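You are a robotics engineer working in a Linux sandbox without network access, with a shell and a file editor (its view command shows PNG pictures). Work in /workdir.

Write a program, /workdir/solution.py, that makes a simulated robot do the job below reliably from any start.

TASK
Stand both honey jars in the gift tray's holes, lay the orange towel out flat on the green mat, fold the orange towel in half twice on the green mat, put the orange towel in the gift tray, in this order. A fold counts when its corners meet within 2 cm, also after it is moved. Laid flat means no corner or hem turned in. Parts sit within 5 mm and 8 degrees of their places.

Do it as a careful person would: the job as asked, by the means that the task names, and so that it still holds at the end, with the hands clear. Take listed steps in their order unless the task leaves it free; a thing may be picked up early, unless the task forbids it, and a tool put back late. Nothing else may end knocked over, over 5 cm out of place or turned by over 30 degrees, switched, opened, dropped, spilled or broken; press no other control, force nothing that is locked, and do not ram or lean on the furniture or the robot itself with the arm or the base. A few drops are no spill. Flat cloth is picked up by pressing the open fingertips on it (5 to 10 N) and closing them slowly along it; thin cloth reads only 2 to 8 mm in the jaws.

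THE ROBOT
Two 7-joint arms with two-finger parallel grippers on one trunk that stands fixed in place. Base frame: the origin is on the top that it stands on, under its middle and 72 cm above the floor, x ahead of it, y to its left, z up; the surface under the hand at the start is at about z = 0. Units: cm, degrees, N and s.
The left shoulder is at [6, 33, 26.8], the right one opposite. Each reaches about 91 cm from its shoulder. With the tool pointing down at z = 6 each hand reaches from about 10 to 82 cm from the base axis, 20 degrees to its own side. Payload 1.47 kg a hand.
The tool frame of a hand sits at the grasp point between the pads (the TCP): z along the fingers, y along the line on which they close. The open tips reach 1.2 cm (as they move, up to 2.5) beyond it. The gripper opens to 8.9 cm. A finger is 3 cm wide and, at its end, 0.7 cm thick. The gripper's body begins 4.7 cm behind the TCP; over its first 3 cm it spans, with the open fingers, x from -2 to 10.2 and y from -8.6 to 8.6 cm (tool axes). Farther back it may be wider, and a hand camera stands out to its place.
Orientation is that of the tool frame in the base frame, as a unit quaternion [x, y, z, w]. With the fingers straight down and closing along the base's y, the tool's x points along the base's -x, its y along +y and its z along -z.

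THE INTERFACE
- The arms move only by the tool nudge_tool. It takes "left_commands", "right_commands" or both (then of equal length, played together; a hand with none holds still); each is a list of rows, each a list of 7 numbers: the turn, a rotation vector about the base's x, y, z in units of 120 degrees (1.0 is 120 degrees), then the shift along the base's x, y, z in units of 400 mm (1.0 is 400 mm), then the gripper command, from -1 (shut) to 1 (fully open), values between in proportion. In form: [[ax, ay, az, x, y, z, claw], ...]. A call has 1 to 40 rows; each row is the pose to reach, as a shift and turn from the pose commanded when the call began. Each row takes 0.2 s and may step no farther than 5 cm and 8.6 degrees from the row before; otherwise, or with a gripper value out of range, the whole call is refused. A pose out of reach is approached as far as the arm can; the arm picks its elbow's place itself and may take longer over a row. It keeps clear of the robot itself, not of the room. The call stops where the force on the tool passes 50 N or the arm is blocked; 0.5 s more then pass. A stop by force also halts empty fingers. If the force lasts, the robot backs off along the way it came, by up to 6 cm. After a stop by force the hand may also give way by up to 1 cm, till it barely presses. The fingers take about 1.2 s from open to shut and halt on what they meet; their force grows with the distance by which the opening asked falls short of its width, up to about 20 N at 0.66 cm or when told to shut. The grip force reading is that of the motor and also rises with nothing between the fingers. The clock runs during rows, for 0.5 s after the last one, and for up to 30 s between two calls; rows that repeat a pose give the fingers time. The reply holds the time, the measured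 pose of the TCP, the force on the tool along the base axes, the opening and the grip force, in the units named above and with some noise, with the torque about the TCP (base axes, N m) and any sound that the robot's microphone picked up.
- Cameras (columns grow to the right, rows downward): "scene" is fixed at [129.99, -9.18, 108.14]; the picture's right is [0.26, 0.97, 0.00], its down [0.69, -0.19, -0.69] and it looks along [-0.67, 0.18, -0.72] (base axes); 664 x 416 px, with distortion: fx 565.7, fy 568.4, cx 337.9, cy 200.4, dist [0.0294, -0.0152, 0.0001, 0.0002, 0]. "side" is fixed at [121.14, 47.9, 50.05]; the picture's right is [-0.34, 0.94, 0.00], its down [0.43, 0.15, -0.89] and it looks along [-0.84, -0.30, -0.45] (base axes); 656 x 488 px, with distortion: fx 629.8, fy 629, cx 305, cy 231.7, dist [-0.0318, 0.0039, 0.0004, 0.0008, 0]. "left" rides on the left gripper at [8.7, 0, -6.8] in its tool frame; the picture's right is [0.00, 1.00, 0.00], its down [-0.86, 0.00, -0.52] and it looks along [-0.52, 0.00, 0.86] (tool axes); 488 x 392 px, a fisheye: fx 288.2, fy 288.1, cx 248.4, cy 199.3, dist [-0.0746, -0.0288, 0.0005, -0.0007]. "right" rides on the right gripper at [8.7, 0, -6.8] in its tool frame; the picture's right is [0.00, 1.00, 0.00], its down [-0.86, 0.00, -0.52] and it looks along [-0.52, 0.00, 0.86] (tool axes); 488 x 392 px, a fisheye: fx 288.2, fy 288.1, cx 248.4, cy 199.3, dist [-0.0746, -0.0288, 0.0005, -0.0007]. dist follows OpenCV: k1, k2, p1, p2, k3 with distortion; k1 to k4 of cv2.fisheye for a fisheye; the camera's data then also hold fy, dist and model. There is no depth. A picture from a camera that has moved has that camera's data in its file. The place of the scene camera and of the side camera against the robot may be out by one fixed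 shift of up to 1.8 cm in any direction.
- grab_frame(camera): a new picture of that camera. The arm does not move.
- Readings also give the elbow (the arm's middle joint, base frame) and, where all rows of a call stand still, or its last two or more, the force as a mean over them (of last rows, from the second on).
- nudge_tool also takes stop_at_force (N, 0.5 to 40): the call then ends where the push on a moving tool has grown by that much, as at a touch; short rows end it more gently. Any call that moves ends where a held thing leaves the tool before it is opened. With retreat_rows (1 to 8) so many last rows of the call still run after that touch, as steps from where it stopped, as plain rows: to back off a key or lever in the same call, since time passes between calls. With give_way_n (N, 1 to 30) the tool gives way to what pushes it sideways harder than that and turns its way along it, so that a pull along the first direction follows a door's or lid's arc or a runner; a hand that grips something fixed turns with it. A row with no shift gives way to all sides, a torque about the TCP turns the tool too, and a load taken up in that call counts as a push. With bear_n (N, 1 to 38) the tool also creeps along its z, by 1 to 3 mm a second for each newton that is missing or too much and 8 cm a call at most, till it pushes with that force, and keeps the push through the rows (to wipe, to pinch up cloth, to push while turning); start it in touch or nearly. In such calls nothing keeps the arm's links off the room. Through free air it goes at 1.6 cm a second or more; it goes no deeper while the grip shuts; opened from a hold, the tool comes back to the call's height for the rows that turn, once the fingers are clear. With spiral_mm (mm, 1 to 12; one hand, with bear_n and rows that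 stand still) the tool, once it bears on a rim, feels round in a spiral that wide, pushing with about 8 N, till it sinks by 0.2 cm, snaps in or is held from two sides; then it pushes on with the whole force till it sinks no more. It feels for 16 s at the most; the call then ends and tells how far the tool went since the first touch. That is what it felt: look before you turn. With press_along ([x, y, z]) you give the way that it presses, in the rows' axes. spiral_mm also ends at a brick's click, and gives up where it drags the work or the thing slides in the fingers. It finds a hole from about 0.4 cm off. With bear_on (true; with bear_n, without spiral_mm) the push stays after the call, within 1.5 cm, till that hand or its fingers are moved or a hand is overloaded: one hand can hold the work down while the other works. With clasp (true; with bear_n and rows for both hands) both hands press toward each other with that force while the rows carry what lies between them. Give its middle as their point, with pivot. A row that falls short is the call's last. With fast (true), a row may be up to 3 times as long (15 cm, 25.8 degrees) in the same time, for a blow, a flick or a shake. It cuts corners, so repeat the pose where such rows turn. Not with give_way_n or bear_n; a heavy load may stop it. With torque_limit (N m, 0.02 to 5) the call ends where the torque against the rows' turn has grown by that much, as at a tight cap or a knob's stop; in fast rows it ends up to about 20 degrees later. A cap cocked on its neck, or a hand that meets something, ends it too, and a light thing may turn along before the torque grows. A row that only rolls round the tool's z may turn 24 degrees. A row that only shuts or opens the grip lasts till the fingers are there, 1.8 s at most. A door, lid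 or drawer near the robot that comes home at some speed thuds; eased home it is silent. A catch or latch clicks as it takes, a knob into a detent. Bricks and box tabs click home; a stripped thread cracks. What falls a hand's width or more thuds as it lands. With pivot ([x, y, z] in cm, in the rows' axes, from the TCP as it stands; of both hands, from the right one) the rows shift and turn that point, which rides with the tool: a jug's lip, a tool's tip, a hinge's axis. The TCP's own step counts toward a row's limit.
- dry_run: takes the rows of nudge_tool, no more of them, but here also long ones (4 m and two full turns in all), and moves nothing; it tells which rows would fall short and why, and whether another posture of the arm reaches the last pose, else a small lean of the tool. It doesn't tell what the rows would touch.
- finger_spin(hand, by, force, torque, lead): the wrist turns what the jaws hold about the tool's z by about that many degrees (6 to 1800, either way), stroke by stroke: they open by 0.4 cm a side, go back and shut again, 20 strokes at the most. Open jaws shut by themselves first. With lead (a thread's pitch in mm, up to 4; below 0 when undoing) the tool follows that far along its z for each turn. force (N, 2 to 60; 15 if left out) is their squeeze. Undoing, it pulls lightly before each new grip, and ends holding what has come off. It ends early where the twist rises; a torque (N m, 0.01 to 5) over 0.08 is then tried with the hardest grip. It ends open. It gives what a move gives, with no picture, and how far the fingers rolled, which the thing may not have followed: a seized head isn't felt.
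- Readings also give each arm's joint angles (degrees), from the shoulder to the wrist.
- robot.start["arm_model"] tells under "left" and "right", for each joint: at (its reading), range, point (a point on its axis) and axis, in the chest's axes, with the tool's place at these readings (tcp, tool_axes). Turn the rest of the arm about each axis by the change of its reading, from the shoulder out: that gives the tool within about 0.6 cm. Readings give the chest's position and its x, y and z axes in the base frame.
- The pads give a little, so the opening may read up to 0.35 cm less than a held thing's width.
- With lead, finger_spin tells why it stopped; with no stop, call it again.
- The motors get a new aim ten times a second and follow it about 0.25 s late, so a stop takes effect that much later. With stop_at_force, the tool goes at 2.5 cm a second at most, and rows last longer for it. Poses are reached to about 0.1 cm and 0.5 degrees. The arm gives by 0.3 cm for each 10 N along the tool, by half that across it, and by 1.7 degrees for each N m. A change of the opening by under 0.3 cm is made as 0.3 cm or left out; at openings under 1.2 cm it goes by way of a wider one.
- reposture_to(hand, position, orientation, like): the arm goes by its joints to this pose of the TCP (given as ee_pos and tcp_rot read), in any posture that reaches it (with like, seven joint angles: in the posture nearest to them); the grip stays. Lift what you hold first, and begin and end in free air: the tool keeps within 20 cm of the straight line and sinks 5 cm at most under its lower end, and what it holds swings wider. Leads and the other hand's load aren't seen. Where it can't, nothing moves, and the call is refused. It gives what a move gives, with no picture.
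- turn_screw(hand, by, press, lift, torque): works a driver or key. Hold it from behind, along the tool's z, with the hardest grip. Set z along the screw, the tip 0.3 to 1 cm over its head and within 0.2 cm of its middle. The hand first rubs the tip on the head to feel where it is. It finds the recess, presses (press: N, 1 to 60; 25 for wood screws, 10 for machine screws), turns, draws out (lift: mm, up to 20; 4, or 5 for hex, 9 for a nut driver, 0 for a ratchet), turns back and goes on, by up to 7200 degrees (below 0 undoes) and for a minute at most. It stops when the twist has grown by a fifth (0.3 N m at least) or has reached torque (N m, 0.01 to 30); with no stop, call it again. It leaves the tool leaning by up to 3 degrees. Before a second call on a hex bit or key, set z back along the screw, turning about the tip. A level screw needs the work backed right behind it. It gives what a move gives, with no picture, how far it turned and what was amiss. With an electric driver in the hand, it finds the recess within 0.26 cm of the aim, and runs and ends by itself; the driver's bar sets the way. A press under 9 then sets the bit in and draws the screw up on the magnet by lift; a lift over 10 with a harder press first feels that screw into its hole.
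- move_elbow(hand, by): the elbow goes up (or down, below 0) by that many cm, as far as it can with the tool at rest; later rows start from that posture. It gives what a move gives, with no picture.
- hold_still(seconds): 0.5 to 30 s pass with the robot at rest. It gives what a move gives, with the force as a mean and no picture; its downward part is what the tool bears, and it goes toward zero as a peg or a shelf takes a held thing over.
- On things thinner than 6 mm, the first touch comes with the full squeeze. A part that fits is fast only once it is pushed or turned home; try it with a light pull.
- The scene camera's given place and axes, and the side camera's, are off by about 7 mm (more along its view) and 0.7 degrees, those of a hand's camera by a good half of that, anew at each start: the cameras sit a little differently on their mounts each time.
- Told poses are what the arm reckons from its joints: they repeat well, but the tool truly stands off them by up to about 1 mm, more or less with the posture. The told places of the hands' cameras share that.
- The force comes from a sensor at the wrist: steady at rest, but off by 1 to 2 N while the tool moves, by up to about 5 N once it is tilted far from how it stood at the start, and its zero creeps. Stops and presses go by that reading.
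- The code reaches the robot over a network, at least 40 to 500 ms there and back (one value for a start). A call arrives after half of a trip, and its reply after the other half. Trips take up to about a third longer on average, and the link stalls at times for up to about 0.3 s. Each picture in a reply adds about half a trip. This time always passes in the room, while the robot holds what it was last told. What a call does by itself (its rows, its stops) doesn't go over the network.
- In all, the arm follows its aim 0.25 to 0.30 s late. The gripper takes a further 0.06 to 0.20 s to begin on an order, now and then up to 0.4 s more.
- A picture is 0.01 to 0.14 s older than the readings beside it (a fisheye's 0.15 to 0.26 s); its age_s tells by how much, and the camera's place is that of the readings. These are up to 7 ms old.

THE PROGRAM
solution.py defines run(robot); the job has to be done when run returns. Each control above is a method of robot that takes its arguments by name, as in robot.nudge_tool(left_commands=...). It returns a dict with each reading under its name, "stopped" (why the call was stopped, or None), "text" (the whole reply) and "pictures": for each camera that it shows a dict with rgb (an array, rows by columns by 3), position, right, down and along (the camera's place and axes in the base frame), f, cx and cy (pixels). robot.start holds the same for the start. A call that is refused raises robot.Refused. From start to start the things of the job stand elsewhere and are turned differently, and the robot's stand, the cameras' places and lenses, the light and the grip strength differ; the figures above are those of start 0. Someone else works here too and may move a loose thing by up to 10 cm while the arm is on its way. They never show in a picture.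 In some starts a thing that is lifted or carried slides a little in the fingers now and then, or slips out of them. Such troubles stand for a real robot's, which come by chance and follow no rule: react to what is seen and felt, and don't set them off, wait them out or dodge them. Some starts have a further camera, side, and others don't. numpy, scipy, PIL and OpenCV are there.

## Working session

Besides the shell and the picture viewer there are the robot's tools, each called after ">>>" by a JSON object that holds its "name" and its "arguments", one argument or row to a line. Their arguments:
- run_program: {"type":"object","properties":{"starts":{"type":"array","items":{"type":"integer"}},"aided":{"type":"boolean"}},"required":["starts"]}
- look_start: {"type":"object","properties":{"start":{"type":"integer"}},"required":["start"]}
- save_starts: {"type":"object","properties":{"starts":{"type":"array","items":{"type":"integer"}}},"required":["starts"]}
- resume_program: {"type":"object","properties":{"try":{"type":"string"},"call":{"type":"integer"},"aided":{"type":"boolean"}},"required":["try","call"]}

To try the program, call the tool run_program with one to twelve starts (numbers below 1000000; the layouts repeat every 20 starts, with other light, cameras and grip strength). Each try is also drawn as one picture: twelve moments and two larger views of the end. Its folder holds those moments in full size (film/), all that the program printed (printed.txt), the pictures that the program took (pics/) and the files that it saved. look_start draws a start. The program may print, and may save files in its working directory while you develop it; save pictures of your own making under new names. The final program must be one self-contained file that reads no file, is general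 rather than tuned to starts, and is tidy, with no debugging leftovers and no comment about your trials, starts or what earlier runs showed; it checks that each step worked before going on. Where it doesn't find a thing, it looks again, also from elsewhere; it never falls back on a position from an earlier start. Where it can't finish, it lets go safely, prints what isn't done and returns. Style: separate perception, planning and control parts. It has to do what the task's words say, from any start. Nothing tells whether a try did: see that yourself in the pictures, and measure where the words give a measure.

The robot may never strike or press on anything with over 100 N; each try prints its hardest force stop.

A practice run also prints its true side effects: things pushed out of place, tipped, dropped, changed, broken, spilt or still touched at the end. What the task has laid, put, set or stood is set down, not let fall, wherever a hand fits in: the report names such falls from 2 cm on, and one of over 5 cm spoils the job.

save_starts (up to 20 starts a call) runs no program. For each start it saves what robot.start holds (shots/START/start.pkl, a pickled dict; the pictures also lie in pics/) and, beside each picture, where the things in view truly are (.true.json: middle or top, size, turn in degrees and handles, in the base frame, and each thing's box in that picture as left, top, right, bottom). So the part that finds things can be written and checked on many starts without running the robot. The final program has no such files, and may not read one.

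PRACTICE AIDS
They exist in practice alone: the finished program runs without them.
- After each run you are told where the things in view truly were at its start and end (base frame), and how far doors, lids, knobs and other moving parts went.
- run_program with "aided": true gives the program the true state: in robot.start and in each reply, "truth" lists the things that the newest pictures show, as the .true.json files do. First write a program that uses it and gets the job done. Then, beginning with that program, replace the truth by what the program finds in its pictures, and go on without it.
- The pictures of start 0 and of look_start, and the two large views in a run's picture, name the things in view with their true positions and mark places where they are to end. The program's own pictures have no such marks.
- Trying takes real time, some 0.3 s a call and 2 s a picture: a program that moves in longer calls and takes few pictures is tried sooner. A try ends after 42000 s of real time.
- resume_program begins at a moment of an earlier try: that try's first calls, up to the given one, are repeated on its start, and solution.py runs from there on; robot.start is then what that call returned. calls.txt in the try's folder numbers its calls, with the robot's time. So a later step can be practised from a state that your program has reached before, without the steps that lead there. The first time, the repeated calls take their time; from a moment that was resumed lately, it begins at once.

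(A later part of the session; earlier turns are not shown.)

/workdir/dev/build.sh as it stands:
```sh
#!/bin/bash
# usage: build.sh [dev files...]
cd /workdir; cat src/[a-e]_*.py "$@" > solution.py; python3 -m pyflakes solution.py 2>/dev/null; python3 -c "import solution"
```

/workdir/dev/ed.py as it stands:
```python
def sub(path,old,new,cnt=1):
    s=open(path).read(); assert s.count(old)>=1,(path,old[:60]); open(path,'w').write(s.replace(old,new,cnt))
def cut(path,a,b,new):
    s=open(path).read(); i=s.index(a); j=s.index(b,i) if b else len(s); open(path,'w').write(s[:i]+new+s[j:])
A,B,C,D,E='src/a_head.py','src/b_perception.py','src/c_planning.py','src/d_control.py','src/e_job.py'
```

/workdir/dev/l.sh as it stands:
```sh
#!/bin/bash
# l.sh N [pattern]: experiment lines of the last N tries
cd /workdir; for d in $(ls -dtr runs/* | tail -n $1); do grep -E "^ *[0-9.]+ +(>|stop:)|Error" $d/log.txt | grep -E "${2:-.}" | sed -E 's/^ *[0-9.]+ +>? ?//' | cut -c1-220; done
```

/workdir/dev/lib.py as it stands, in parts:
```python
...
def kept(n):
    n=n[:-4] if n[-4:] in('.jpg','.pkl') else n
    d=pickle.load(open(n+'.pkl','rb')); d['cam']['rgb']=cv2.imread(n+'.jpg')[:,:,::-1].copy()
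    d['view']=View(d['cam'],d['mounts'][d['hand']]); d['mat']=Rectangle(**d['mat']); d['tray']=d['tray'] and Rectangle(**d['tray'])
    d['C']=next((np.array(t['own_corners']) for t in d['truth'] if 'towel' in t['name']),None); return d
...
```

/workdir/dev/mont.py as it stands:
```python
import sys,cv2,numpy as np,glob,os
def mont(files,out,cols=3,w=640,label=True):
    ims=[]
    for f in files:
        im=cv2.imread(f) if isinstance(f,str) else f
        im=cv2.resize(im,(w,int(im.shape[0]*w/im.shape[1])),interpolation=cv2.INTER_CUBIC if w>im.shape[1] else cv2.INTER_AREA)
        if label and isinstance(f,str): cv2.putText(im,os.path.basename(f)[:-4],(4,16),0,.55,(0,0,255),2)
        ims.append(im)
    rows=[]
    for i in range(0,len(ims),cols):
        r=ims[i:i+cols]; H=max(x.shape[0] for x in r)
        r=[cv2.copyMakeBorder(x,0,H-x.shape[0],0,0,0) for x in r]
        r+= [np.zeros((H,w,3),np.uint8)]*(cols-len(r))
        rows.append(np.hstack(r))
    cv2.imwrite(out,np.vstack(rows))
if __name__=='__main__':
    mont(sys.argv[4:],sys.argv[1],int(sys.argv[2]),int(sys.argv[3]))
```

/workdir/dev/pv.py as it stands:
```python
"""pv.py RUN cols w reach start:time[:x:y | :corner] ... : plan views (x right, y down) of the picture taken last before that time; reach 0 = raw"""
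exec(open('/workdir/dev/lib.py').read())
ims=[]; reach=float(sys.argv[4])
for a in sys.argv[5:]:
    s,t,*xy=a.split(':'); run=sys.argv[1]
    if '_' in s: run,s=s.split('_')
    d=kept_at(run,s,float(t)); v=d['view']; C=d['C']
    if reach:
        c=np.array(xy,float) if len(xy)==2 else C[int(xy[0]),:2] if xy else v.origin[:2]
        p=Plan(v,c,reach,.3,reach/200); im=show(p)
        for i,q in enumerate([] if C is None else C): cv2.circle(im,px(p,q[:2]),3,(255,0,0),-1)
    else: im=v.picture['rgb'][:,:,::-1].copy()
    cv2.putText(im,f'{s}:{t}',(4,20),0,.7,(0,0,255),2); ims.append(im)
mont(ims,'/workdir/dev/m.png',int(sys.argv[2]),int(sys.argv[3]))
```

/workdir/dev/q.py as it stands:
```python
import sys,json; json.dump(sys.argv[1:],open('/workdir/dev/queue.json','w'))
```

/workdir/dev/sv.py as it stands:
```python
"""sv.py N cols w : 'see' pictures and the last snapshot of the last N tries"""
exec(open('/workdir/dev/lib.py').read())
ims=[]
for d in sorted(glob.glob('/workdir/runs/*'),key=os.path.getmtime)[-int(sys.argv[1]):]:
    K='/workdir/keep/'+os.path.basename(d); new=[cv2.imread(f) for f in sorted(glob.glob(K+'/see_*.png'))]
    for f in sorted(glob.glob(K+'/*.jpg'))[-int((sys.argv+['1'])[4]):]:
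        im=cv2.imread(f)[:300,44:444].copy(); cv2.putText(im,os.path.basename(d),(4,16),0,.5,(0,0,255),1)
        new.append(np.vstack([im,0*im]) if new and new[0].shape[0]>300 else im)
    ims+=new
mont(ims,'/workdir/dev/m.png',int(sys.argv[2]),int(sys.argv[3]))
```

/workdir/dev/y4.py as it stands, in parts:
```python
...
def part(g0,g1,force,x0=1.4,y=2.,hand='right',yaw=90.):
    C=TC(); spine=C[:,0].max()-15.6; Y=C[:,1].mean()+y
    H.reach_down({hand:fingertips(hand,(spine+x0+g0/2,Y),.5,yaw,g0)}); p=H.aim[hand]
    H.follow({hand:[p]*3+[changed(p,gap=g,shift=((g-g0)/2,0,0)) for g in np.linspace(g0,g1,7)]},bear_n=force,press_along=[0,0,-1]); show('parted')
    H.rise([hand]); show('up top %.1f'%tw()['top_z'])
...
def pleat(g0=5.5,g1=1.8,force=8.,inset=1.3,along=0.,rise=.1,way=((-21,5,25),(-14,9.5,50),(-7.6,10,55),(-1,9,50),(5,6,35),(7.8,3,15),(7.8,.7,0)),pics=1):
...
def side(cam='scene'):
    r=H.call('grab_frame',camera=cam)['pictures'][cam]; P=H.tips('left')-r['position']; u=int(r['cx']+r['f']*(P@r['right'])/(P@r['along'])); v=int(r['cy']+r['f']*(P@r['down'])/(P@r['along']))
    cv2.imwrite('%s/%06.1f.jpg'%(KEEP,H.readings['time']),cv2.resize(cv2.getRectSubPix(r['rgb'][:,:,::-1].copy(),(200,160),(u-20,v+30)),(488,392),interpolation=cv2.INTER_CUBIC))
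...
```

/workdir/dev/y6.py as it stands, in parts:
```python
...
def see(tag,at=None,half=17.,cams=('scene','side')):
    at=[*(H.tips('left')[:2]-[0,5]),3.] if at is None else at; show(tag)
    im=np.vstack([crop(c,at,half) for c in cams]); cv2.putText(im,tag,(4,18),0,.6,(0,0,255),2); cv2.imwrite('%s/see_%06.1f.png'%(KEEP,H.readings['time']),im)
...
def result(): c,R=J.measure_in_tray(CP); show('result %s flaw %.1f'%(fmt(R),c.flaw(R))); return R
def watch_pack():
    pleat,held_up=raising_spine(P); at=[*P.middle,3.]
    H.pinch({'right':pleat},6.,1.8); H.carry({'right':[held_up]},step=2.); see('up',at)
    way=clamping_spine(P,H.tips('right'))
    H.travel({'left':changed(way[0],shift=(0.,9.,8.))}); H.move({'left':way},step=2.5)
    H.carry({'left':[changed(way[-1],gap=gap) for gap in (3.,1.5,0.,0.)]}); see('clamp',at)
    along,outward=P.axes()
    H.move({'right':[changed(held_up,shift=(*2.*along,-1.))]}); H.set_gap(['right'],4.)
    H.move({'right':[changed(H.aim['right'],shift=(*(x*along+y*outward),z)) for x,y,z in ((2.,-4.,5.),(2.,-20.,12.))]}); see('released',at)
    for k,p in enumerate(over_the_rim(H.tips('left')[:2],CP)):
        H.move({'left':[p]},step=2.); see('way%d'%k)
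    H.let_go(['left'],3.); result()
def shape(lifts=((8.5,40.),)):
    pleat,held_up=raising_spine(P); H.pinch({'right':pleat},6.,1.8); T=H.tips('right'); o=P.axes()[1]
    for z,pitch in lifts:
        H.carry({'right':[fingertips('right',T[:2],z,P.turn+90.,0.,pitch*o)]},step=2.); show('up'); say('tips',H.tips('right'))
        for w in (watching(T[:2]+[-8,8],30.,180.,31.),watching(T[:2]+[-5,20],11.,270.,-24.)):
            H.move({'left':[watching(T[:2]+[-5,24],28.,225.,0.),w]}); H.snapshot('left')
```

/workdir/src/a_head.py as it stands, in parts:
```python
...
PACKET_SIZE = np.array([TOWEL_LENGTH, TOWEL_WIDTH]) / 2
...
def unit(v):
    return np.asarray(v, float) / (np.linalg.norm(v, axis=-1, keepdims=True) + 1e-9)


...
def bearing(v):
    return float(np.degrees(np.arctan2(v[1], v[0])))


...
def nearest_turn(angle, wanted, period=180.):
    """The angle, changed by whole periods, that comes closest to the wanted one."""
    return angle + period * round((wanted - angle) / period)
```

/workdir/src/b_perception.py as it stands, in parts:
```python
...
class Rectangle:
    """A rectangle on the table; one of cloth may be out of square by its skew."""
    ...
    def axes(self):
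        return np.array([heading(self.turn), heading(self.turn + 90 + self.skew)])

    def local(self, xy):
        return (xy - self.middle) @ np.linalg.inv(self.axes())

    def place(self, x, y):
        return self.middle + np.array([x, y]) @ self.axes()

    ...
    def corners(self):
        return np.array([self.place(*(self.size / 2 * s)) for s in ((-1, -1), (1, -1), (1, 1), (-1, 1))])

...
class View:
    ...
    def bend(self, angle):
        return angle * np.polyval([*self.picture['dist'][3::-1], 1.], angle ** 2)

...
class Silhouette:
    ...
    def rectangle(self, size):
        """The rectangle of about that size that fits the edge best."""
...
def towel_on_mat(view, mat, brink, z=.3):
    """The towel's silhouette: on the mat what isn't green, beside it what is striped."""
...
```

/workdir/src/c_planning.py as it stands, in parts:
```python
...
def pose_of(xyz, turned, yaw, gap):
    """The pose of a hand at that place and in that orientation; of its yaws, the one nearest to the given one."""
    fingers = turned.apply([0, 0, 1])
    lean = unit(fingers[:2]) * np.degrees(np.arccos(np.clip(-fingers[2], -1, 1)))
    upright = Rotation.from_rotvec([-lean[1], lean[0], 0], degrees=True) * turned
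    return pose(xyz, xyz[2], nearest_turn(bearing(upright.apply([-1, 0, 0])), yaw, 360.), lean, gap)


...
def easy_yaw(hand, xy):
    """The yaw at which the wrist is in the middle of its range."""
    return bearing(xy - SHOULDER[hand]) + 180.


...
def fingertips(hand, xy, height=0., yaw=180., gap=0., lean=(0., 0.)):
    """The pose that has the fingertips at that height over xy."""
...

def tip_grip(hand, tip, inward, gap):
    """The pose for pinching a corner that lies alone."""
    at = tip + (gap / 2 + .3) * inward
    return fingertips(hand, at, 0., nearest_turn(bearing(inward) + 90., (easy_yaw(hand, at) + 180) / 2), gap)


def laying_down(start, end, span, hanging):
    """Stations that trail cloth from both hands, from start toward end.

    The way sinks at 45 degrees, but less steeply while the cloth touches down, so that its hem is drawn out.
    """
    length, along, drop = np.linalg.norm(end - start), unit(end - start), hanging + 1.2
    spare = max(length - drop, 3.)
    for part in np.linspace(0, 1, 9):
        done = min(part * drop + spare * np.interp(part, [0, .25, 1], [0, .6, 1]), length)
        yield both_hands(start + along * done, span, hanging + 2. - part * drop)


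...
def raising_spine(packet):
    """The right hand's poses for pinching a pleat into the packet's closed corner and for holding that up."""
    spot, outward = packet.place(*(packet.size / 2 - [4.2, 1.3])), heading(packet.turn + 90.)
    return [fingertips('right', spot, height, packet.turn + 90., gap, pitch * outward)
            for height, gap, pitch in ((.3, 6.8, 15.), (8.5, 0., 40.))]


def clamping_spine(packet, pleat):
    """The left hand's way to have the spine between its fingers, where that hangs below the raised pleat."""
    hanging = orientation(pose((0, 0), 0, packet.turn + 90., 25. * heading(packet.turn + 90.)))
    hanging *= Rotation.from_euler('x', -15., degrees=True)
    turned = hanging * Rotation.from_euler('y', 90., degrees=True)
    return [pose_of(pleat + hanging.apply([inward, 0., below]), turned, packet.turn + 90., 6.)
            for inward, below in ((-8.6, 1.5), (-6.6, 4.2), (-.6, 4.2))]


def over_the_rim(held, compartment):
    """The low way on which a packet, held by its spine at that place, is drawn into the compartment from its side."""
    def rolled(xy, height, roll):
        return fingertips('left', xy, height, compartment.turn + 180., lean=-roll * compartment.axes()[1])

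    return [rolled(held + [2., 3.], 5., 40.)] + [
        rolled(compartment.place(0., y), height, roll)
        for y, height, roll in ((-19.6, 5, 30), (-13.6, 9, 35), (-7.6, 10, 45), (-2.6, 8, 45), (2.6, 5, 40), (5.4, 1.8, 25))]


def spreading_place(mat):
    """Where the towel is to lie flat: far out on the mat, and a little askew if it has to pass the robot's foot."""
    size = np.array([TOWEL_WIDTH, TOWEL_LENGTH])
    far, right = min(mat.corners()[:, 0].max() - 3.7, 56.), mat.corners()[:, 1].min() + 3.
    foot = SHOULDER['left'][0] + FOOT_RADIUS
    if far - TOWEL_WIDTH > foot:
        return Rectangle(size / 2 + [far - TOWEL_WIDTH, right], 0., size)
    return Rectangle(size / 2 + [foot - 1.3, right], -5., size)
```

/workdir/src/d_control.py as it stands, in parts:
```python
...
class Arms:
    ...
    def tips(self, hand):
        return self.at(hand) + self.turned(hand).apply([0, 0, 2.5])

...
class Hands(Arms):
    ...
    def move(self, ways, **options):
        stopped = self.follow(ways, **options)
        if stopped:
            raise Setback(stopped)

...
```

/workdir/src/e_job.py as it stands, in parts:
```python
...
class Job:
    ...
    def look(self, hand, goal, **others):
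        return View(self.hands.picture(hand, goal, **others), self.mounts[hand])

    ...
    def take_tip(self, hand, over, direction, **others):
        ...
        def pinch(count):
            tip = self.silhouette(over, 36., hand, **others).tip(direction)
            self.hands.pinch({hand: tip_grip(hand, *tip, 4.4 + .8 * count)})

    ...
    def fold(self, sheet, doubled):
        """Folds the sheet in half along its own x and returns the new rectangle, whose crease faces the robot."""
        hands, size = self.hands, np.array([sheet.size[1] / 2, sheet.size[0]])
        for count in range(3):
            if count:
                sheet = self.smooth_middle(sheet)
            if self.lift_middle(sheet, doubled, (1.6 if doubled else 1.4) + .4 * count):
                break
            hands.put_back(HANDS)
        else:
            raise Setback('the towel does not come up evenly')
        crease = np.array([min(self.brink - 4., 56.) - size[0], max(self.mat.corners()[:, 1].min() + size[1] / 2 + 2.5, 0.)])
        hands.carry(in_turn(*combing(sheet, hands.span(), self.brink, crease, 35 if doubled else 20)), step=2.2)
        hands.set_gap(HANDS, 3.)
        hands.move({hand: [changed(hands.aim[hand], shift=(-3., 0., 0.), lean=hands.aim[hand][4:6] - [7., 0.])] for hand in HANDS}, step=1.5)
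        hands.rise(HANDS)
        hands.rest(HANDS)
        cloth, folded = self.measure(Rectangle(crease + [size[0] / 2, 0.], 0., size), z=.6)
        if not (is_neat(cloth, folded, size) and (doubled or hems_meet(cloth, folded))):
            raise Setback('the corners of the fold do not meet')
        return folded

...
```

View /workdir/dev/m.png

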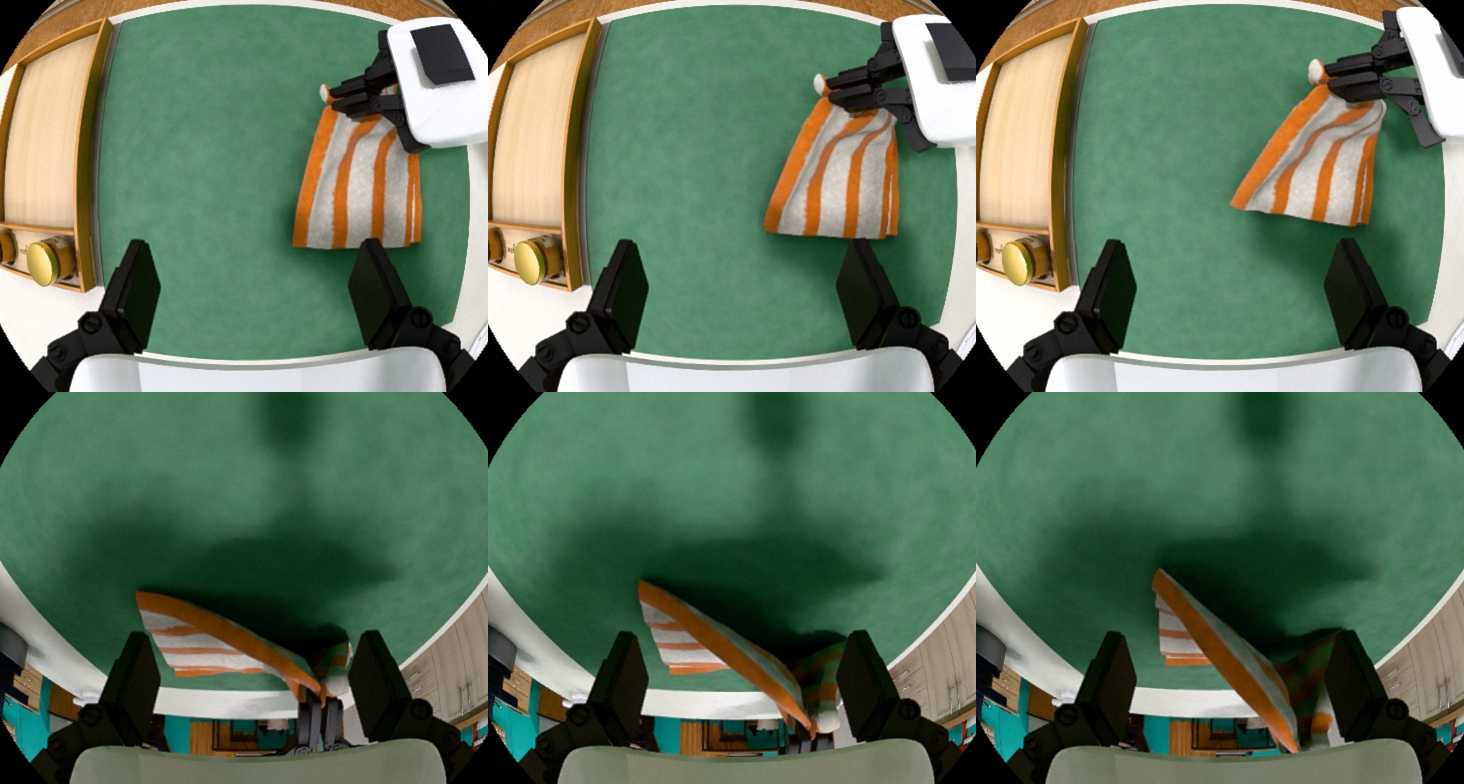

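```bash
cd /workdir && cat >> dev/lib.py <<'EOF'
def ray(v,p):
    d=(np.array(p,float)-v.centre)/v.focus; off=np.linalg.norm(d); A=np.linspace(0,1.2,240); return unit(np.r_[d/off*np.tan(np.interp(off,v.bend(A),A)),1.]@v.axes)
def tri(*vp):
    M=[np.eye(3)-np.outer(ray(v,p),ray(v,p)) for v,p in vp]; x=np.linalg.solve(sum(M),sum(m@v.origin for m,(v,p) in zip(M,vp))); return x,np.linalg.norm(M[0]@(x-vp[0][0].origin))
EOF
python3 - <<'EOF'
exec(open('/workdir/dev/lib.py').read())
V=[kept(f)['view'] for f in sorted(glob.glob('/workdir/keep/104_start120/*.jpg'))[-6:]]
for k,(pts,T) in enumerate((([((295,247),(137,199)),((327,103),(325,305))],[45.6,9.6,6.8]),([((277,231),(152,188)),((334,96),(322,341))],[45.6,9.5,9.3]),([((255,207),(182,177)),((343,85),(309,360))],[45.6,9.6,11.9]))):
    R=[tri((V[2*k],a),(V[2*k+1],b)) for a,b in pts]; print([(r[0]-T,round(r[1],2)) for r in R],unit(R[0][0]-R[1][0]),np.linalg.norm(R[0][0]-R[1][0]))
d=kept(sorted(glob.glob('/workdir/keep/104_start120/*.jpg'))[0]); print(towel_on_mat(d['view'],d['mat'],d['brink'],.6).rectangle(PACKET_SIZE))
EOF
```

```text
[(array([-13.82,   2.88,  -7.04]), np.float64(0.18)), (array([0.02, 1.18, 0.59]), np.float64(0.29))] [-0.87  0.11 -0.48] 15.899302106225521
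[(array([-11.96,   4.9 ,  -9.38]), np.float64(0.19)), (array([-0.28,  1.35,  0.69]), np.float64(0.18))] [-0.74  0.22 -0.64] 15.823354385573827
[(array([ -9.28,   7.11, -10.81]), np.float64(0.27)), (array([-0.58,  0.82, -0.29]), np.float64(0.43))] [-0.58  0.42 -0.7 ] 15.031939257933423
Rectangle(middle=array([39.33,  2.42]), turn=np.float64(3.193104609748102), size=array([21.96, 16.1 ]), skew=np.float64(-0.8574063514753388))
```

```bash
cd /workdir && python3 - <<'EOF'
exec(open('dev/ed.py').read())
cut(C,"def clamping_spine","def over_the_rim",'''def clamping_spine(packet, pleat):
    """The left hand's way to have the spine between its fingers, where that slopes down from the raised pleat."""
    frame = Rotation.from_euler('z', packet.turn, degrees=True)
    turned = frame * Rotation.align_vectors([(.69, -.24, .68), (.1, -.9, -.42)], [(1, 0, 0), (0, 0, 1)])[0]
    middle = pleat + frame.apply([-3.3, 2.3, -2.7])
    return [pose_of(middle + turned.apply([0., 0., depth]), turned, packet.turn + 135., 6.) for depth in (-8., .5)]


''')
sub('dev/y6.py',"def watch_pack():","def watch_pack(tags='',way_in=None):\n    def look(tag,at=None):\n        if tag in tags.split(): see(tag,at)")
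s=open('dev/y6.py').read(); i=s.index("    pleat,held_up=raising_spine(P); at="); j=s.index("def shape")
b=s[i:j].replace("see(","look(").replace("""    for k,p in enumerate(over_the_rim(H.tips('left')[:2],CP)):
        H.move({'left':[p]},step=2.); look('way%d'%k)""","""    W=(way_in or over_the_rim)(H.tips('left')[:2],CP); part=[]
    for k,p in enumerate(W):
        part.append(p)
        if 'way%d'%k in tags or k==len(W)-1: H.move({'left':part},step=2.); part=[]; look('way%d'%k)""")
open('dev/y6.py','w').write(s[:i]+b+s[j:])
exec(open('/workdir/dev/lib.py').read())
print(clamping_spine(Rectangle(np.array([39.,2.]),0.,PACKET_SIZE),np.array([45.6,9.5,9.3])))
EOF
dev/build.sh dev/trace.py dev/y6.py; python3 dev/q.py "begin();watch_pack('clamp released way0 way2 way3 way4 way5')"
```

```text
[array([ 41.5 ,  19.01,   9.96, 137.69,   7.21, -64.73,   6.  ]), array([ 42.35,  11.35,   6.39, 137.69,   7.21, -64.73,   6.  ])]
```

>>> {"name": "resume_program", "arguments": {
  "try": "102_start120",
  "call": 214,
  "aided": true
}}

```text
start 120: the program ran to its end; ended at 566 s after 40 calls; force stops 0; side effects: none; picture: runs/105_start120/film.png
truly, at the start (base frame, cm): little honey jar middle [42.1, 20.3, 3.8], turned 66.0 degrees; little honey jar middle [42.7, 30.6, 3.8], turned 115.0 degrees; orange towel middle [49.5, -22.0, 2.1], its own corners [[38.7, -31.2, 0.6], [40.2, -22.8, 0.1], [61.4, -16.7, 0.7], [45.2, -26.2, 5.6]], 20% lying open; green mat top [40.0, 10.5, 0.0], turned 90.0 degrees; gift tray top [47.5, 48.0, 0.5], turned 90.0 degrees; gift tray middle [44.0, 48.0, 1.8], turned 90.0 degrees
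truly, at the end (base frame, cm): little honey jar middle [29.9, 40.8, 4.3], turned 90.0 degrees; little honey jar middle [30.0, 54.8, 4.3], turned -153.0 degrees; orange towel middle [46.1, 49.8, 0.9], its own corners [[34.8, 44.0, 0.6], [34.7, 45.4, 1.2], [34.7, 43.8, 2.0], [34.9, 43.7, 1.2]], 26% lying open; green mat top [40.0, 10.5, 0.0], turned 90.0 degrees; gift tray top [47.5, 48.0, 0.5], turned 90.0 degrees; gift tray middle [44.0, 48.0, 1.8], turned 90.0 degrees
```

```bash
cd /workdir; dev/l.sh 1; python3 dev/sv.py 1 4 360
```

```text
begin spread 1.6 at [29.5 -5.8] [[-0.3,0.3,0.2],[-0.8,1.2,0.7],[-0.1,-0.1,1.3],[0.0,0.0,0.5]] w 8.88 8.88
clamp spread 1.6 at [32.9  0.2] [[-0.3,0.4,0.2],[-0.4,1.4,0.7],[-0.1,0.0,1.4],[0.0,0.0,0.5]] w 0.36 0.64
released spread 1.7 at [32.8  0.2] [[-0.2,0.4,0.2],[-0.4,1.4,0.7],[-0.1,-0.1,1.4],[0.0,0.0,0.5]] w 0.36 4.00
way0 spread 1.6 at [32.2  5.6] [[-0.2,0.4,0.2],[0.0,1.5,0.8],[-0.1,0.0,1.4],[0.0,0.0,0.5]] w 0.36 4.00
way2 spread 1.7 at [35.2 32. ] [[0.0,0.6,0.1],[0.2,1.3,0.6],[-0.2,-0.3,0.4],[0.0,0.0,0.1]] w 0.36 4.00
way3 spread 1.7 at [35.6 34.9] [[0.0,0.7,1.0],[-0.2,0.8,2.7],[-0.2,-0.7,1.9],[0.0,0.0,1.2]] w 0.36 4.00
way4 spread 1.8 at [35.  38.9] [[0.1,0.4,1.6],[0.3,1.7,1.8],[-0.3,0.1,2.4],[0.0,0.0,2.1]] w 0.36 4.00
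way5 spread 1.7 at [34.6 43.1] [[0.0,0.4,0.6],[0.0,1.7,1.2],[-0.2,0.2,1.9],[0.0,0.0,1.2]] w 0.36 4.00
result R([46.3 49.7] -7.4 [21.3 15.8] -0.1) flaw 0.9 spread 1.8 at [34.9 43.7] [[-0.1,0.3,0.6],[-0.2,1.7,1.2],[-0.2,0.1,2.0],[0.0,0.0,1.2]] w 8.84 4.00
```

View /workdir/dev/m.png

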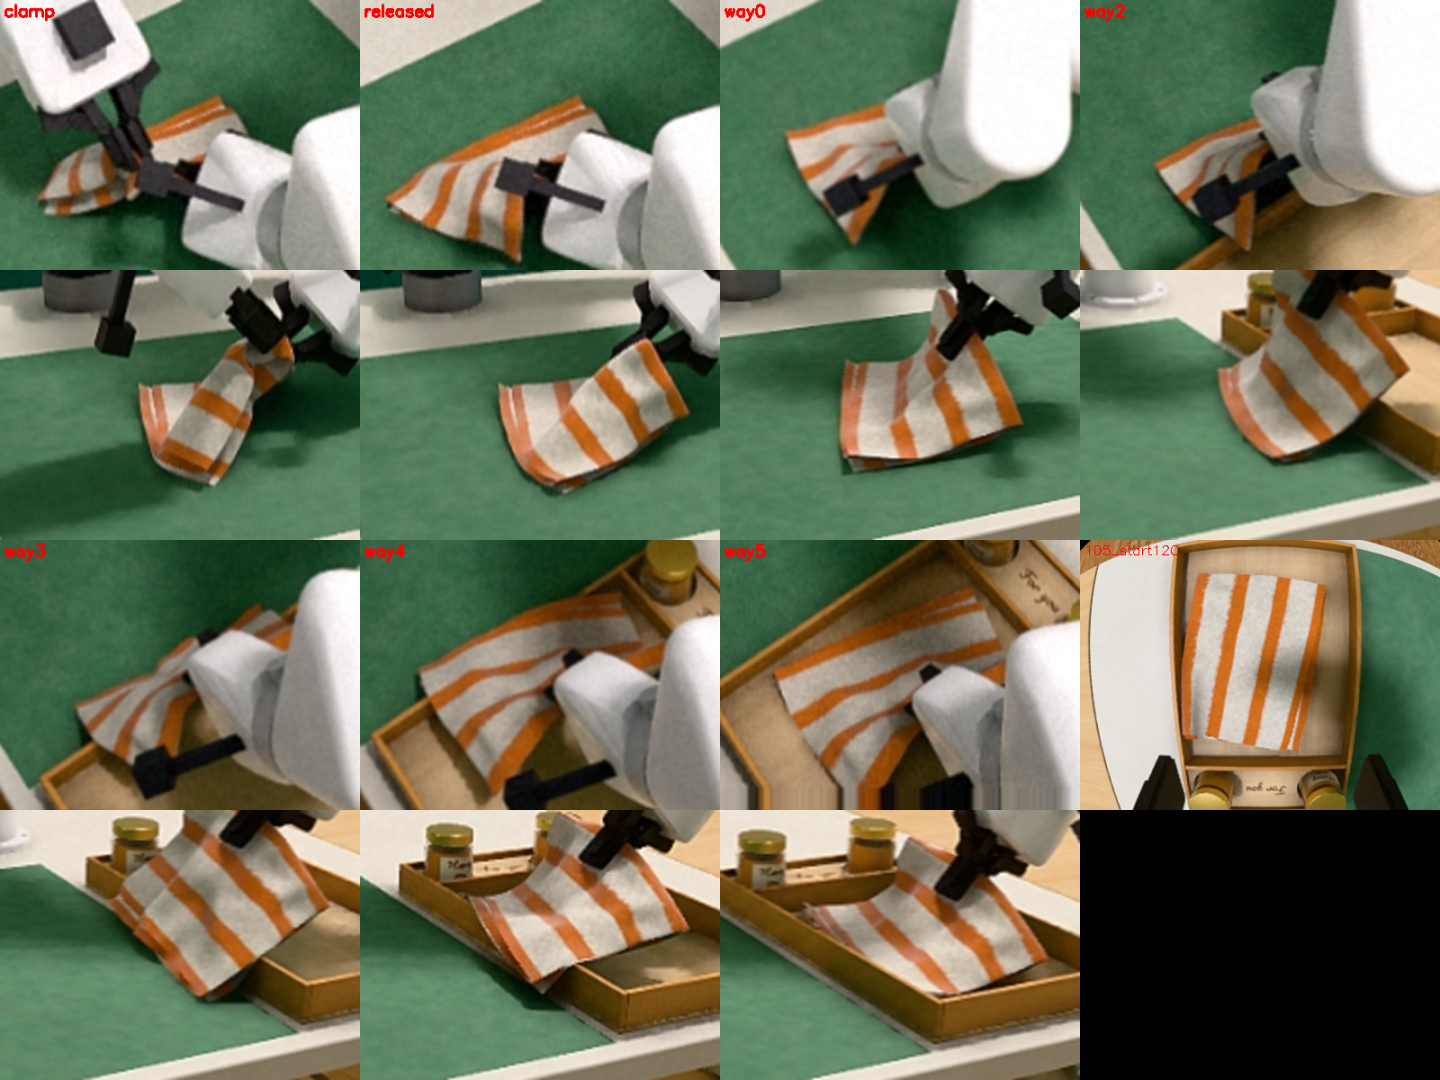

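```bash
cd /workdir && python3 - <<'EOF'
exec(open('dev/ed.py').read())
cut(C,"def over_the_rim","def spreading_place",'''def over_the_rim(held, compartment):
    """The low way on which a packet, held by its spine at that place, is drawn into the compartment from its side.

    The hand leans a little so as to keep the packet's closed end up, which droops more than the other.
    """
    def rolled(xy, height, roll):
        return fingertips('left', xy, height, compartment.turn + 180., lean=np.array([.35, -1.]) @ compartment.axes() * roll)

    return [rolled(held + [1., 3.], 5., 40.)] + [
        rolled(compartment.place(.8, y), height, roll)
        for y, height, roll in ((-19.6, 5, 35), (-13.6, 9, 38), (-7.6, 10, 45), (-2.6, 8, 45), (1.8, 5, 40), (4.3, 1.8, 27))]


''')
EOF
grep -E "tip|gather" runs/102_start123/log.txt | head -18 | cut -c1-200; python3 dev/pv.py 102 6 300 0 123:143 123:165 123:185 123:213 123:237 123:260 128:165 129:430 131:737 132:214 134:146 123:310
```

```text
 117.9    gather  l[31.0,51.2,28.0] w8.87 r[53.0,-22.0,4.8] w1.12 C[[38.6,-36.1,0.8],[40.1,-27.9,0.1],[60.9,-22.6,2.3],[47.5,-31.3,3.3]] o0.18 top6.0 d[8.4,21.6,16.0,10.4,26.1,8.7]
 135.8     tip [40.5 -8.6] [-0.4  0.9] l[29.0,-5.5,27.5] w8.87 r[31.0,-51.0,28.0] w8.87 C[[40.9,-8.8,0.1],[28.4,-2.0,0.5],[43.6,19.9,0.4],[27.9,17.1,0.1]] o0.34 top5.6 d[14.2,26.7,16.0,29.0,28.8,19.1]
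 152.4     !! gather stopped in row 4 (left hand): the held thing left the tool; the commanded pose is now the measured one l[39.5,-6.2,4.0] w0.00 r[31.0,-51.0,28.0] w8.87 C[[40.9,-9.5,0.1],[29.2,-3.5
 159.0     tip [39.9 -9.3] [-0.2  1. ] l[29.1,-5.4,27.4] w8.87 r[31.0,-51.1,28.0] w8.87 C[[40.9,-9.6,0.1],[29.2,-3.5,0.5],[43.5,19.9,0.3],[28.2,15.1,0.1]] o0.35 top5.4 d[13.2,27.4,16.0,27.8,29.6,18.6]
 175.3     !! gather the fingers are empty l[39.1,-6.6,4.6] w0.00 r[31.0,-51.1,28.0] w8.87 C[[41.6,-12.2,0.1],[29.8,-5.8,0.5],[43.6,19.9,0.4],[28.5,12.7,0.1]] o0.38 top4.8 d[13.4,29.2,16.7,28.1,32.2,1
 181.0     tip [ 41.4 -12. ] [-0.4  0.9] l[29.1,-5.4,27.3] w8.87 r[31.0,-51.2,28.0] w8.87 C[[41.6,-12.2,0.1],[29.8,-5.8,0.5],[43.6,19.9,0.4],[28.5,12.7,0.1]] o0.38 top4.8 d[13.4,29.2,16.7,28.1,32.2,18
 192.9     !! gather the fingers are empty l[40.0,-9.0,4.6] w0.00 r[31.0,-51.2,28.0] w8.87 C[[42.9,-14.6,0.1],[31.1,-8.7,0.5],[43.8,20.2,0.4],[29.2,9.6,0.1]] o0.39 top4.0 d[13.2,31.6,18.0,27.8,34.8,18
 209.8    tip [ 43.  -14.3] [-0.5  0.9] l[29.8,1.1,27.5] w8.83 r[31.0,-51.2,28.0] w8.87 C[[42.9,-14.6,0.1],[31.1,-8.7,0.5],[43.8,20.2,0.4],[29.2,9.6,0.1]] o0.39 top4.0 d[13.2,31.6,18.0,27.8,34.8,18.4]
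 221.9    !! gather the fingers are empty l[41.8,-12.1,4.5] w0.00 r[31.0,-51.2,28.0] w8.87 C[[44.2,-16.5,0.1],[32.0,-10.5,0.5],[43.4,21.1,0.1],[29.8,7.7,0.1]] o0.39 top3.8 d[13.6,33.6,19.1,28.2,37.6,1
 229.3    tip [ 44.1 -15.9] [-0.5  0.9] l[29.9,1.0,27.4] w8.87 r[31.1,-51.2,28.0] w8.87 C[[44.0,-16.2,0.1],[31.9,-10.4,0.5],[43.4,21.1,0.1],[29.8,7.8,0.1]] o0.39 top3.8 d[13.4,33.5,19.0,27.9,37.3,18.3
 245.2    !! gather the fingers are empty l[42.6,-13.5,4.6] w0.00 r[31.1,-51.2,28.0] w8.87 C[[45.3,-18.3,0.1],[33.2,-12.7,0.5],[43.1,20.6,0.1],[30.7,5.5,0.1]] o0.39 top3.7 d[13.3,34.7,19.5,27.9,39.0,1
 252.1    tip [ 45.3 -17.7] [-0.5  0.8] l[29.7,1.1,27.3] w8.87 r[31.0,-51.1,28.1] w8.87 C[[45.1,-18.1,0.1],[32.9,-12.5,0.5],[43.1,20.6,0.1],[30.7,5.5,0.1]] o0.39 top3.7 d[13.4,34.6,19.5,27.6,38.8,18.1
 267.7    !! gather the fingers are empty l[43.5,-15.0,4.5] w0.09 r[31.0,-51.1,28.1] w8.87 C[[46.6,-20.2,0.1],[34.2,-14.7,0.5],[43.0,19.3,0.1],[31.5,2.6,0.1]] o0.39 top3.7 d[13.6,35.1,20.3,27.3,39.7,1
 283.7    tip [ 46.6 -19.2] [-0.6  0.8] l[32.1,-2.3,27.4] w8.87 r[31.0,-51.2,28.0] w8.87 C[[46.6,-20.2,0.1],[34.2,-14.7,0.5],[43.0,19.3,0.1],[31.5,2.6,0.1]] o0.39 top3.7 d[13.6,35.1,20.3,27.3,39.7,17.
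 296.1    !! gather the fingers are empty l[45.1,-17.2,4.6] w0.00 r[31.0,-51.2,28.0] w8.87 C[[48.1,-21.9,0.1],[35.5,-16.5,0.5],[43.0,18.5,0.1],[32.3,0.8,0.1]] o0.39 top3.7 d[13.7,35.8,20.7,27.7,40.7,1
 303.7    tip [ 46.5 -21. ] [-0.3  1. ] l[32.1,-2.2,27.4] w8.87 r[31.0,-51.2,28.0] w8.87 C[[47.8,-21.7,0.1],[35.3,-16.4,0.5],[43.0,18.5,0.1],[32.3,0.8,0.1]] o0.39 top3.6 d[13.6,35.7,20.7,27.3,40.5,17.
 319.4    gather  l[45.6,-18.2,4.5] w0.25 r[31.0,-51.2,28.0] w8.87 C[[47.7,-18.3,0.1],[35.9,-18.3,0.5],[43.4,16.8,0.1],[32.7,-1.1,0.1]] o0.37 top3.6 d[11.8,35.9,20.9,22.8,35.4,17.5]
 332.7    tip [37.  12.4] [-0.4  0.9] l[36.0,37.0,29.1] w0.25 r[29.0,8.1,27.5] w8.87 C[[37.7,37.1,24.3],[29.8,29.7,4.0],[37.3,12.4,0.1],[40.6,20.7,0.2]] o0.24 top27.5 d[23.0,19.3,8.9,29.3,34.6,14.6]
```

View /workdir/dev/m.png

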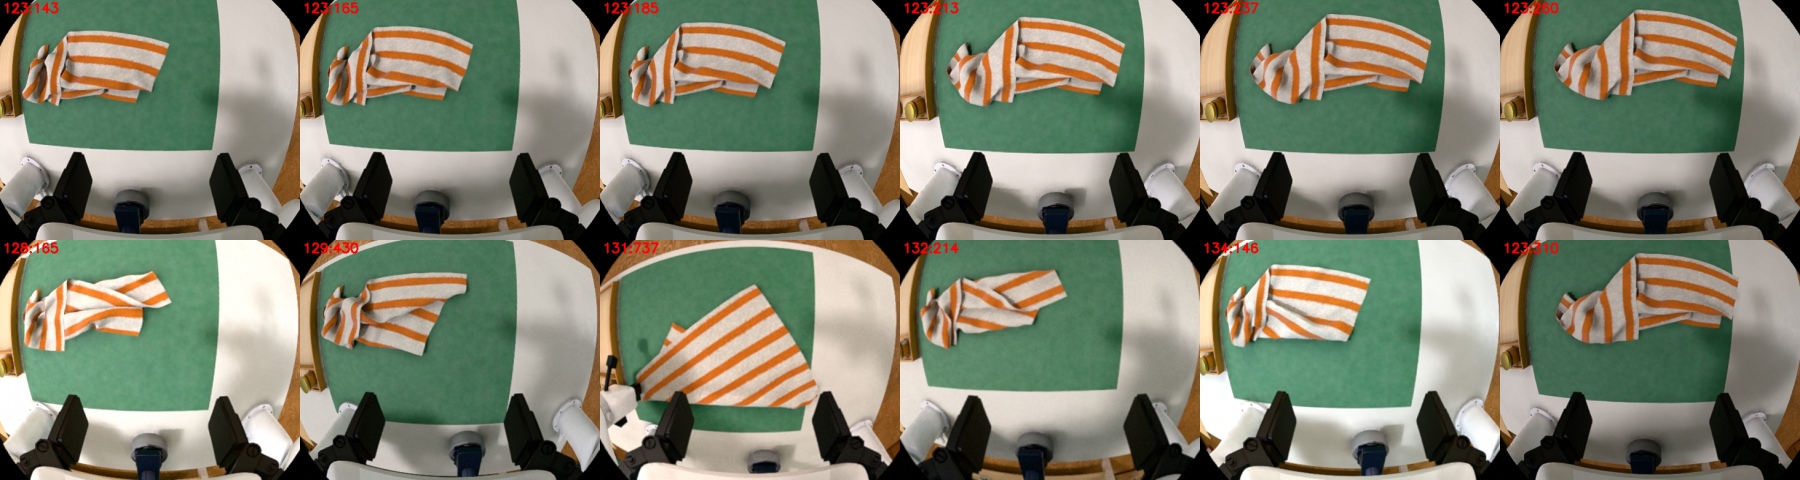

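```bash
cd /workdir && python3 - <<'EOF'
exec(open('dev/ed.py').read())
cut(C,"def tip_grip","def laying_down",'''def tip_grip(hand, tip, inward, deeper):
    """The pose for pinching a corner that lies alone."""
    gap = 4.4 + deeper
    at = tip + (gap / 2 + .3 + deeper) * inward
    return fingertips(hand, at, 0., nearest_turn(bearing(inward) + 90., (easy_yaw(hand, at) + 180) / 2), gap)


''')
sub(E,"4.4 + .8 * count",".4 * count")
EOF
cat > dev/ir.py <<'EOF'
"""ir.py RUN : true corners of flat sheets against the fit, before and after ironing"""
exec(open('/workdir/dev/lib.py').read())
for run in sys.argv[1:]:
  for f in sorted(glob.glob(f'/workdir/runs/{run}_start*/data.jsonl')):
    for r in map(json.loads,open(f)):
        if r['tag']!='rect' or np.prod(r['size'])<1000 or r['open']<.92: continue
        p=np.array(r['R']); R=Rectangle(p[:2],p[2],p[3:5],p[5]); C=np.array(r['C']); out=[]
        for c,m in zip(R.corners(),r['miss']):
            t=C[np.argmin(np.linalg.norm(C[:,:2]-c,axis=1))]; d=R.size/2-np.abs(R.local(t[:2])); out.append('(%4.1f %4.1f z%3.1f m%.1f)'%(*d,t[2],m))
        print(f.split('start')[1][:3],int(r['t']),'%.1fx%.1f f%.1f'%(*R.size,r['flaw']),*out)
EOF
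python3 dev/ir.py 102
```

```text
120 315 31.6x43.1 f0.9 ( 0.3  0.2 z0.1 m0.4) ( 1.8  1.5 z2.1 m1.3) ( 0.2 -0.0 z0.1 m0.4) ( 0.1  0.3 z0.1 m0.3)
120 340 31.5x43.1 f0.5 ( 0.3  0.2 z0.1 m0.4) ( 0.4 -0.0 z1.2 m0.0) ( 0.3 -0.1 z0.1 m0.4) ( 0.1  0.4 z0.1 m0.4)
120 774 31.5x40.8 f3.5 ( 0.1  1.0 z0.1 m0.8) ( 2.1  1.3 z1.0 m1.0) ( 1.2 -1.5 z0.1 m0.8) ( 7.4  2.2 z0.1 m4.3)
120 826 31.1x42.6 f0.6 ( 0.0  0.2 z0.1 m0.1) ( 0.9  0.8 z1.7 m0.3) ( 0.6 -0.3 z0.1 m0.5) ( 0.8 -0.4 z0.1 m0.5)
121 248 31.5x42.6 f0.9 ( 0.9  0.2 z0.1 m0.7) ( 2.6  2.6 z-0.1 m5.9) ( 2.9  1.0 z-4.5 m6.4) ( 0.3 -0.1 z0.1 m0.3)
121 270 31.6x43.2 f0.6 ( 0.2  0.6 z0.1 m0.4) ( 0.6  0.2 z0.1 m0.7) ( 0.3  0.3 z0.6 m0.5) ( 0.1  0.1 z0.1 m0.2)
121 297 31.5x43.2 f0.5 ( 0.3  0.6 z0.1 m0.5) ( 0.0  0.0 z0.1 m0.1) ( 0.2  0.3 z0.6 m0.6) ( 0.2  0.2 z0.1 m0.3)
122 612 31.5x42.9 f1.0 ( 0.3  0.0 z1.1 m0.1) ( 0.0  0.7 z0.1 m0.5) (-0.1 -0.0 z0.1 m0.2) ( 0.5  1.5 z0.1 m1.3)
122 642 31.1x43.1 f0.7 ( 0.3  0.1 z1.2 m0.2) ( 0.0  0.8 z0.1 m0.5) (-0.0 -0.0 z0.1 m0.3) (-0.2  1.1 z0.1 m0.9)
122 661 31.1x43.1 f0.9 ( 0.2  0.2 z1.2 m0.2) ( 0.0  0.8 z0.1 m0.5) (-0.0 -0.0 z0.1 m0.3) (-0.3  1.4 z0.1 m1.1)
123 436 31.4x43.0 f0.5 ( 0.0  0.2 z0.1 m0.3) ( 0.3  0.3 z0.1 m0.6) (-0.0  0.5 z0.1 m0.6) ( 0.1  0.3 z0.1 m0.4)
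123 464 31.4x43.1 f0.5 ( 0.0  0.3 z0.1 m0.4) ( 0.2 -0.3 z0.1 m0.1) ( 0.1  0.3 z0.1 m0.4) ( 0.1  0.5 z0.1 m0.4)
125 534 31.5x43.1 f0.7 ( 0.7  0.5 z1.2 m0.6) ( 0.2  0.7 z0.6 m0.6) (-0.1  0.4 z0.2 m0.2) ( 1.7  1.4 z3.0 m0.8)
125 578 31.2x43.4 f0.2 ( 0.1 -0.0 z0.6 m0.2) ( 0.0  0.1 z0.8 m0.2) (-0.1  0.2 z0.3 m0.2) ( 0.5  1.1 z2.0 m0.3)
127 475 31.5x42.9 f1.1 ( 0.4  0.5 z1.3 m0.1) ( 0.0  0.6 z0.1 m1.0) ( 1.5  2.3 z2.2 m1.6) ( 0.9  0.2 z1.1 m0.3)
127 508 31.5x43.2 f0.3 ( 0.3  0.7 z1.3 m0.3) (-0.1  0.0 z0.1 m0.9) ( 0.2  0.5 z1.4 m1.5) ( 0.6  0.7 z1.2 m0.1)
127 540 31.5x43.3 f0.3 ( 0.3  0.8 z1.3 m0.2) ( 0.0  0.2 z0.1 m1.1) ( 0.1  0.5 z1.3 m1.6) ( 0.6  0.6 z1.2 m0.1)
127 702 31.5x42.9 f0.6 ( 0.3 -0.3 z0.1 m0.1) ( 0.3  1.0 z0.6 m1.6) (-0.6  0.6 z0.7 m1.0) ( 1.0  0.3 z0.1 m0.9)
127 734 31.5x43.2 f0.6 ( 0.1  0.1 z0.1 m0.2) ( 0.4 -0.0 z0.5 m1.5) (-0.1  0.2 z0.3 m1.4) ( 0.6  0.6 z0.1 m0.7)
127 767 31.5x43.1 f0.6 ( 0.1  0.0 z0.1 m0.1) ( 0.3 -0.1 z0.5 m1.4) (-0.4  0.2 z0.3 m1.3) ( 0.6  0.5 z0.1 m0.6)
128 327 31.5x43.1 f0.6 (-0.0  0.3 z0.2 m0.3) ( 0.4  0.9 z1.4 m0.1) ( 0.3  0.4 z0.4 m0.4) ( 0.6  0.3 z0.1 m0.7)
128 356 31.1x43.0 f0.7 ( 0.0  0.2 z0.2 m0.3) ( 0.4  1.1 z1.4 m0.2) ( 0.1  0.8 z0.3 m0.5) (-0.3  0.8 z0.1 m0.7)
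128 728 31.7x43.2 f2.0 ( 0.1  0.6 z0.1 m0.6) ( 0.6  0.4 z0.1 m0.7) ( 0.1  0.2 z0.1 m0.2) ( 2.4  2.5 z1.9 m2.5)
128 775 31.0x43.1 f1.1 (-0.4  0.7 z0.1 m0.3) ( 0.2 -0.2 z0.1 m0.1) ( 0.2  0.0 z0.1 m0.2) (-0.1  2.2 z0.8 m1.3)
128 794 31.1x43.2 f0.9 (-0.3  0.5 z0.1 m0.3) ( 0.3 -0.2 z0.1 m0.2) ( 0.2  0.2 z0.1 m0.3) (-0.0  1.9 z0.9 m0.9)
129 756 31.5x42.7 f1.5 ( 2.0  2.4 z1.9 m1.8) (-0.0  0.2 z0.1 m0.3) ( 2.1  0.5 z1.8 m1.2) (-0.2  0.5 z0.4 m0.1)
129 790 31.1x43.1 f0.5 ( 0.5  0.6 z1.7 m0.0) (-0.2  0.3 z0.1 m0.4) ( 0.6 -0.2 z0.1 m0.6) (-0.1  0.3 z0.4 m0.0)
131 312 31.4x42.9 f0.5 (-0.0  0.2 z0.6 m0.1) ( 0.3  0.3 z0.1 m0.6) ( 0.5  0.4 z1.1 m0.3) ( 0.1  0.3 z0.1 m0.2)
131 330 31.4x43.1 f0.4 (-0.2  0.2 z0.7 m0.1) ( 0.2 -0.1 z0.1 m0.2) ( 0.6  0.4 z1.1 m0.4) ( 0.1  0.3 z0.1 m0.3)
131 815 31.6x43.1 f0.9 ( 0.6  0.7 z0.1 m1.0) ( 0.2  0.2 z0.1 m0.4) ( 0.4  0.4 z0.4 m0.6) ( 0.1  0.1 z0.9 m0.1)
131 846 31.3x43.2 f0.4 (-0.2  0.1 z0.2 m0.2) ( 0.1  0.3 z0.1 m0.4) ( 0.3  0.2 z0.3 m0.5) (-0.2  0.2 z0.9 m0.2)
132 558 31.4x43.1 f1.3 ( 1.6  1.9 z2.0 m1.5) ( 0.3  0.7 z0.1 m0.5) ( 0.6  0.6 z0.4 m0.4) ( 2.8  1.4 z1.8 m1.1)
132 595 31.1x43.0 f0.7 ( 0.0  0.1 z0.9 m0.1) ( 0.3  0.9 z0.1 m0.6) ( 0.2  1.0 z0.4 m0.5) ( 0.4  1.3 z1.7 m0.5)
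134 288 31.6x43.2 f0.6 ( 0.1  0.3 z0.5 m0.2) ( 0.7  0.5 z0.1 m0.9) ( 0.4  0.5 z0.4 m0.6) ( 0.1  0.5 z0.1 m0.3)
134 318 31.5x43.2 f0.4 ( 0.1  0.4 z0.6 m0.2) ( 0.2 -0.1 z0.1 m0.2) ( 0.4  0.3 z0.2 m0.4) ( 0.1  0.4 z0.1 m0.3)
136 293 31.4x42.8 f0.8 ( 0.6 -0.4 z0.1 m0.4) (-0.1  0.5 z0.1 m0.6) (-0.3  0.8 z1.0 m0.9) ( 0.9  0.1 z0.1 m0.7)
136 324 31.3x43.0 f0.6 ( 0.6 -0.2 z0.1 m0.5) (-0.0 -0.2 z0.2 m0.1) (-0.2  0.4 z0.5 m1.3) ( 0.6  0.3 z0.1 m0.6)
136 343 31.3x43.0 f0.5 ( 0.6 -0.2 z0.1 m0.4) ( 0.0 -0.2 z0.2 m0.1) (-0.1  0.6 z0.5 m1.4) ( 0.5  0.4 z0.1 m0.6)
```

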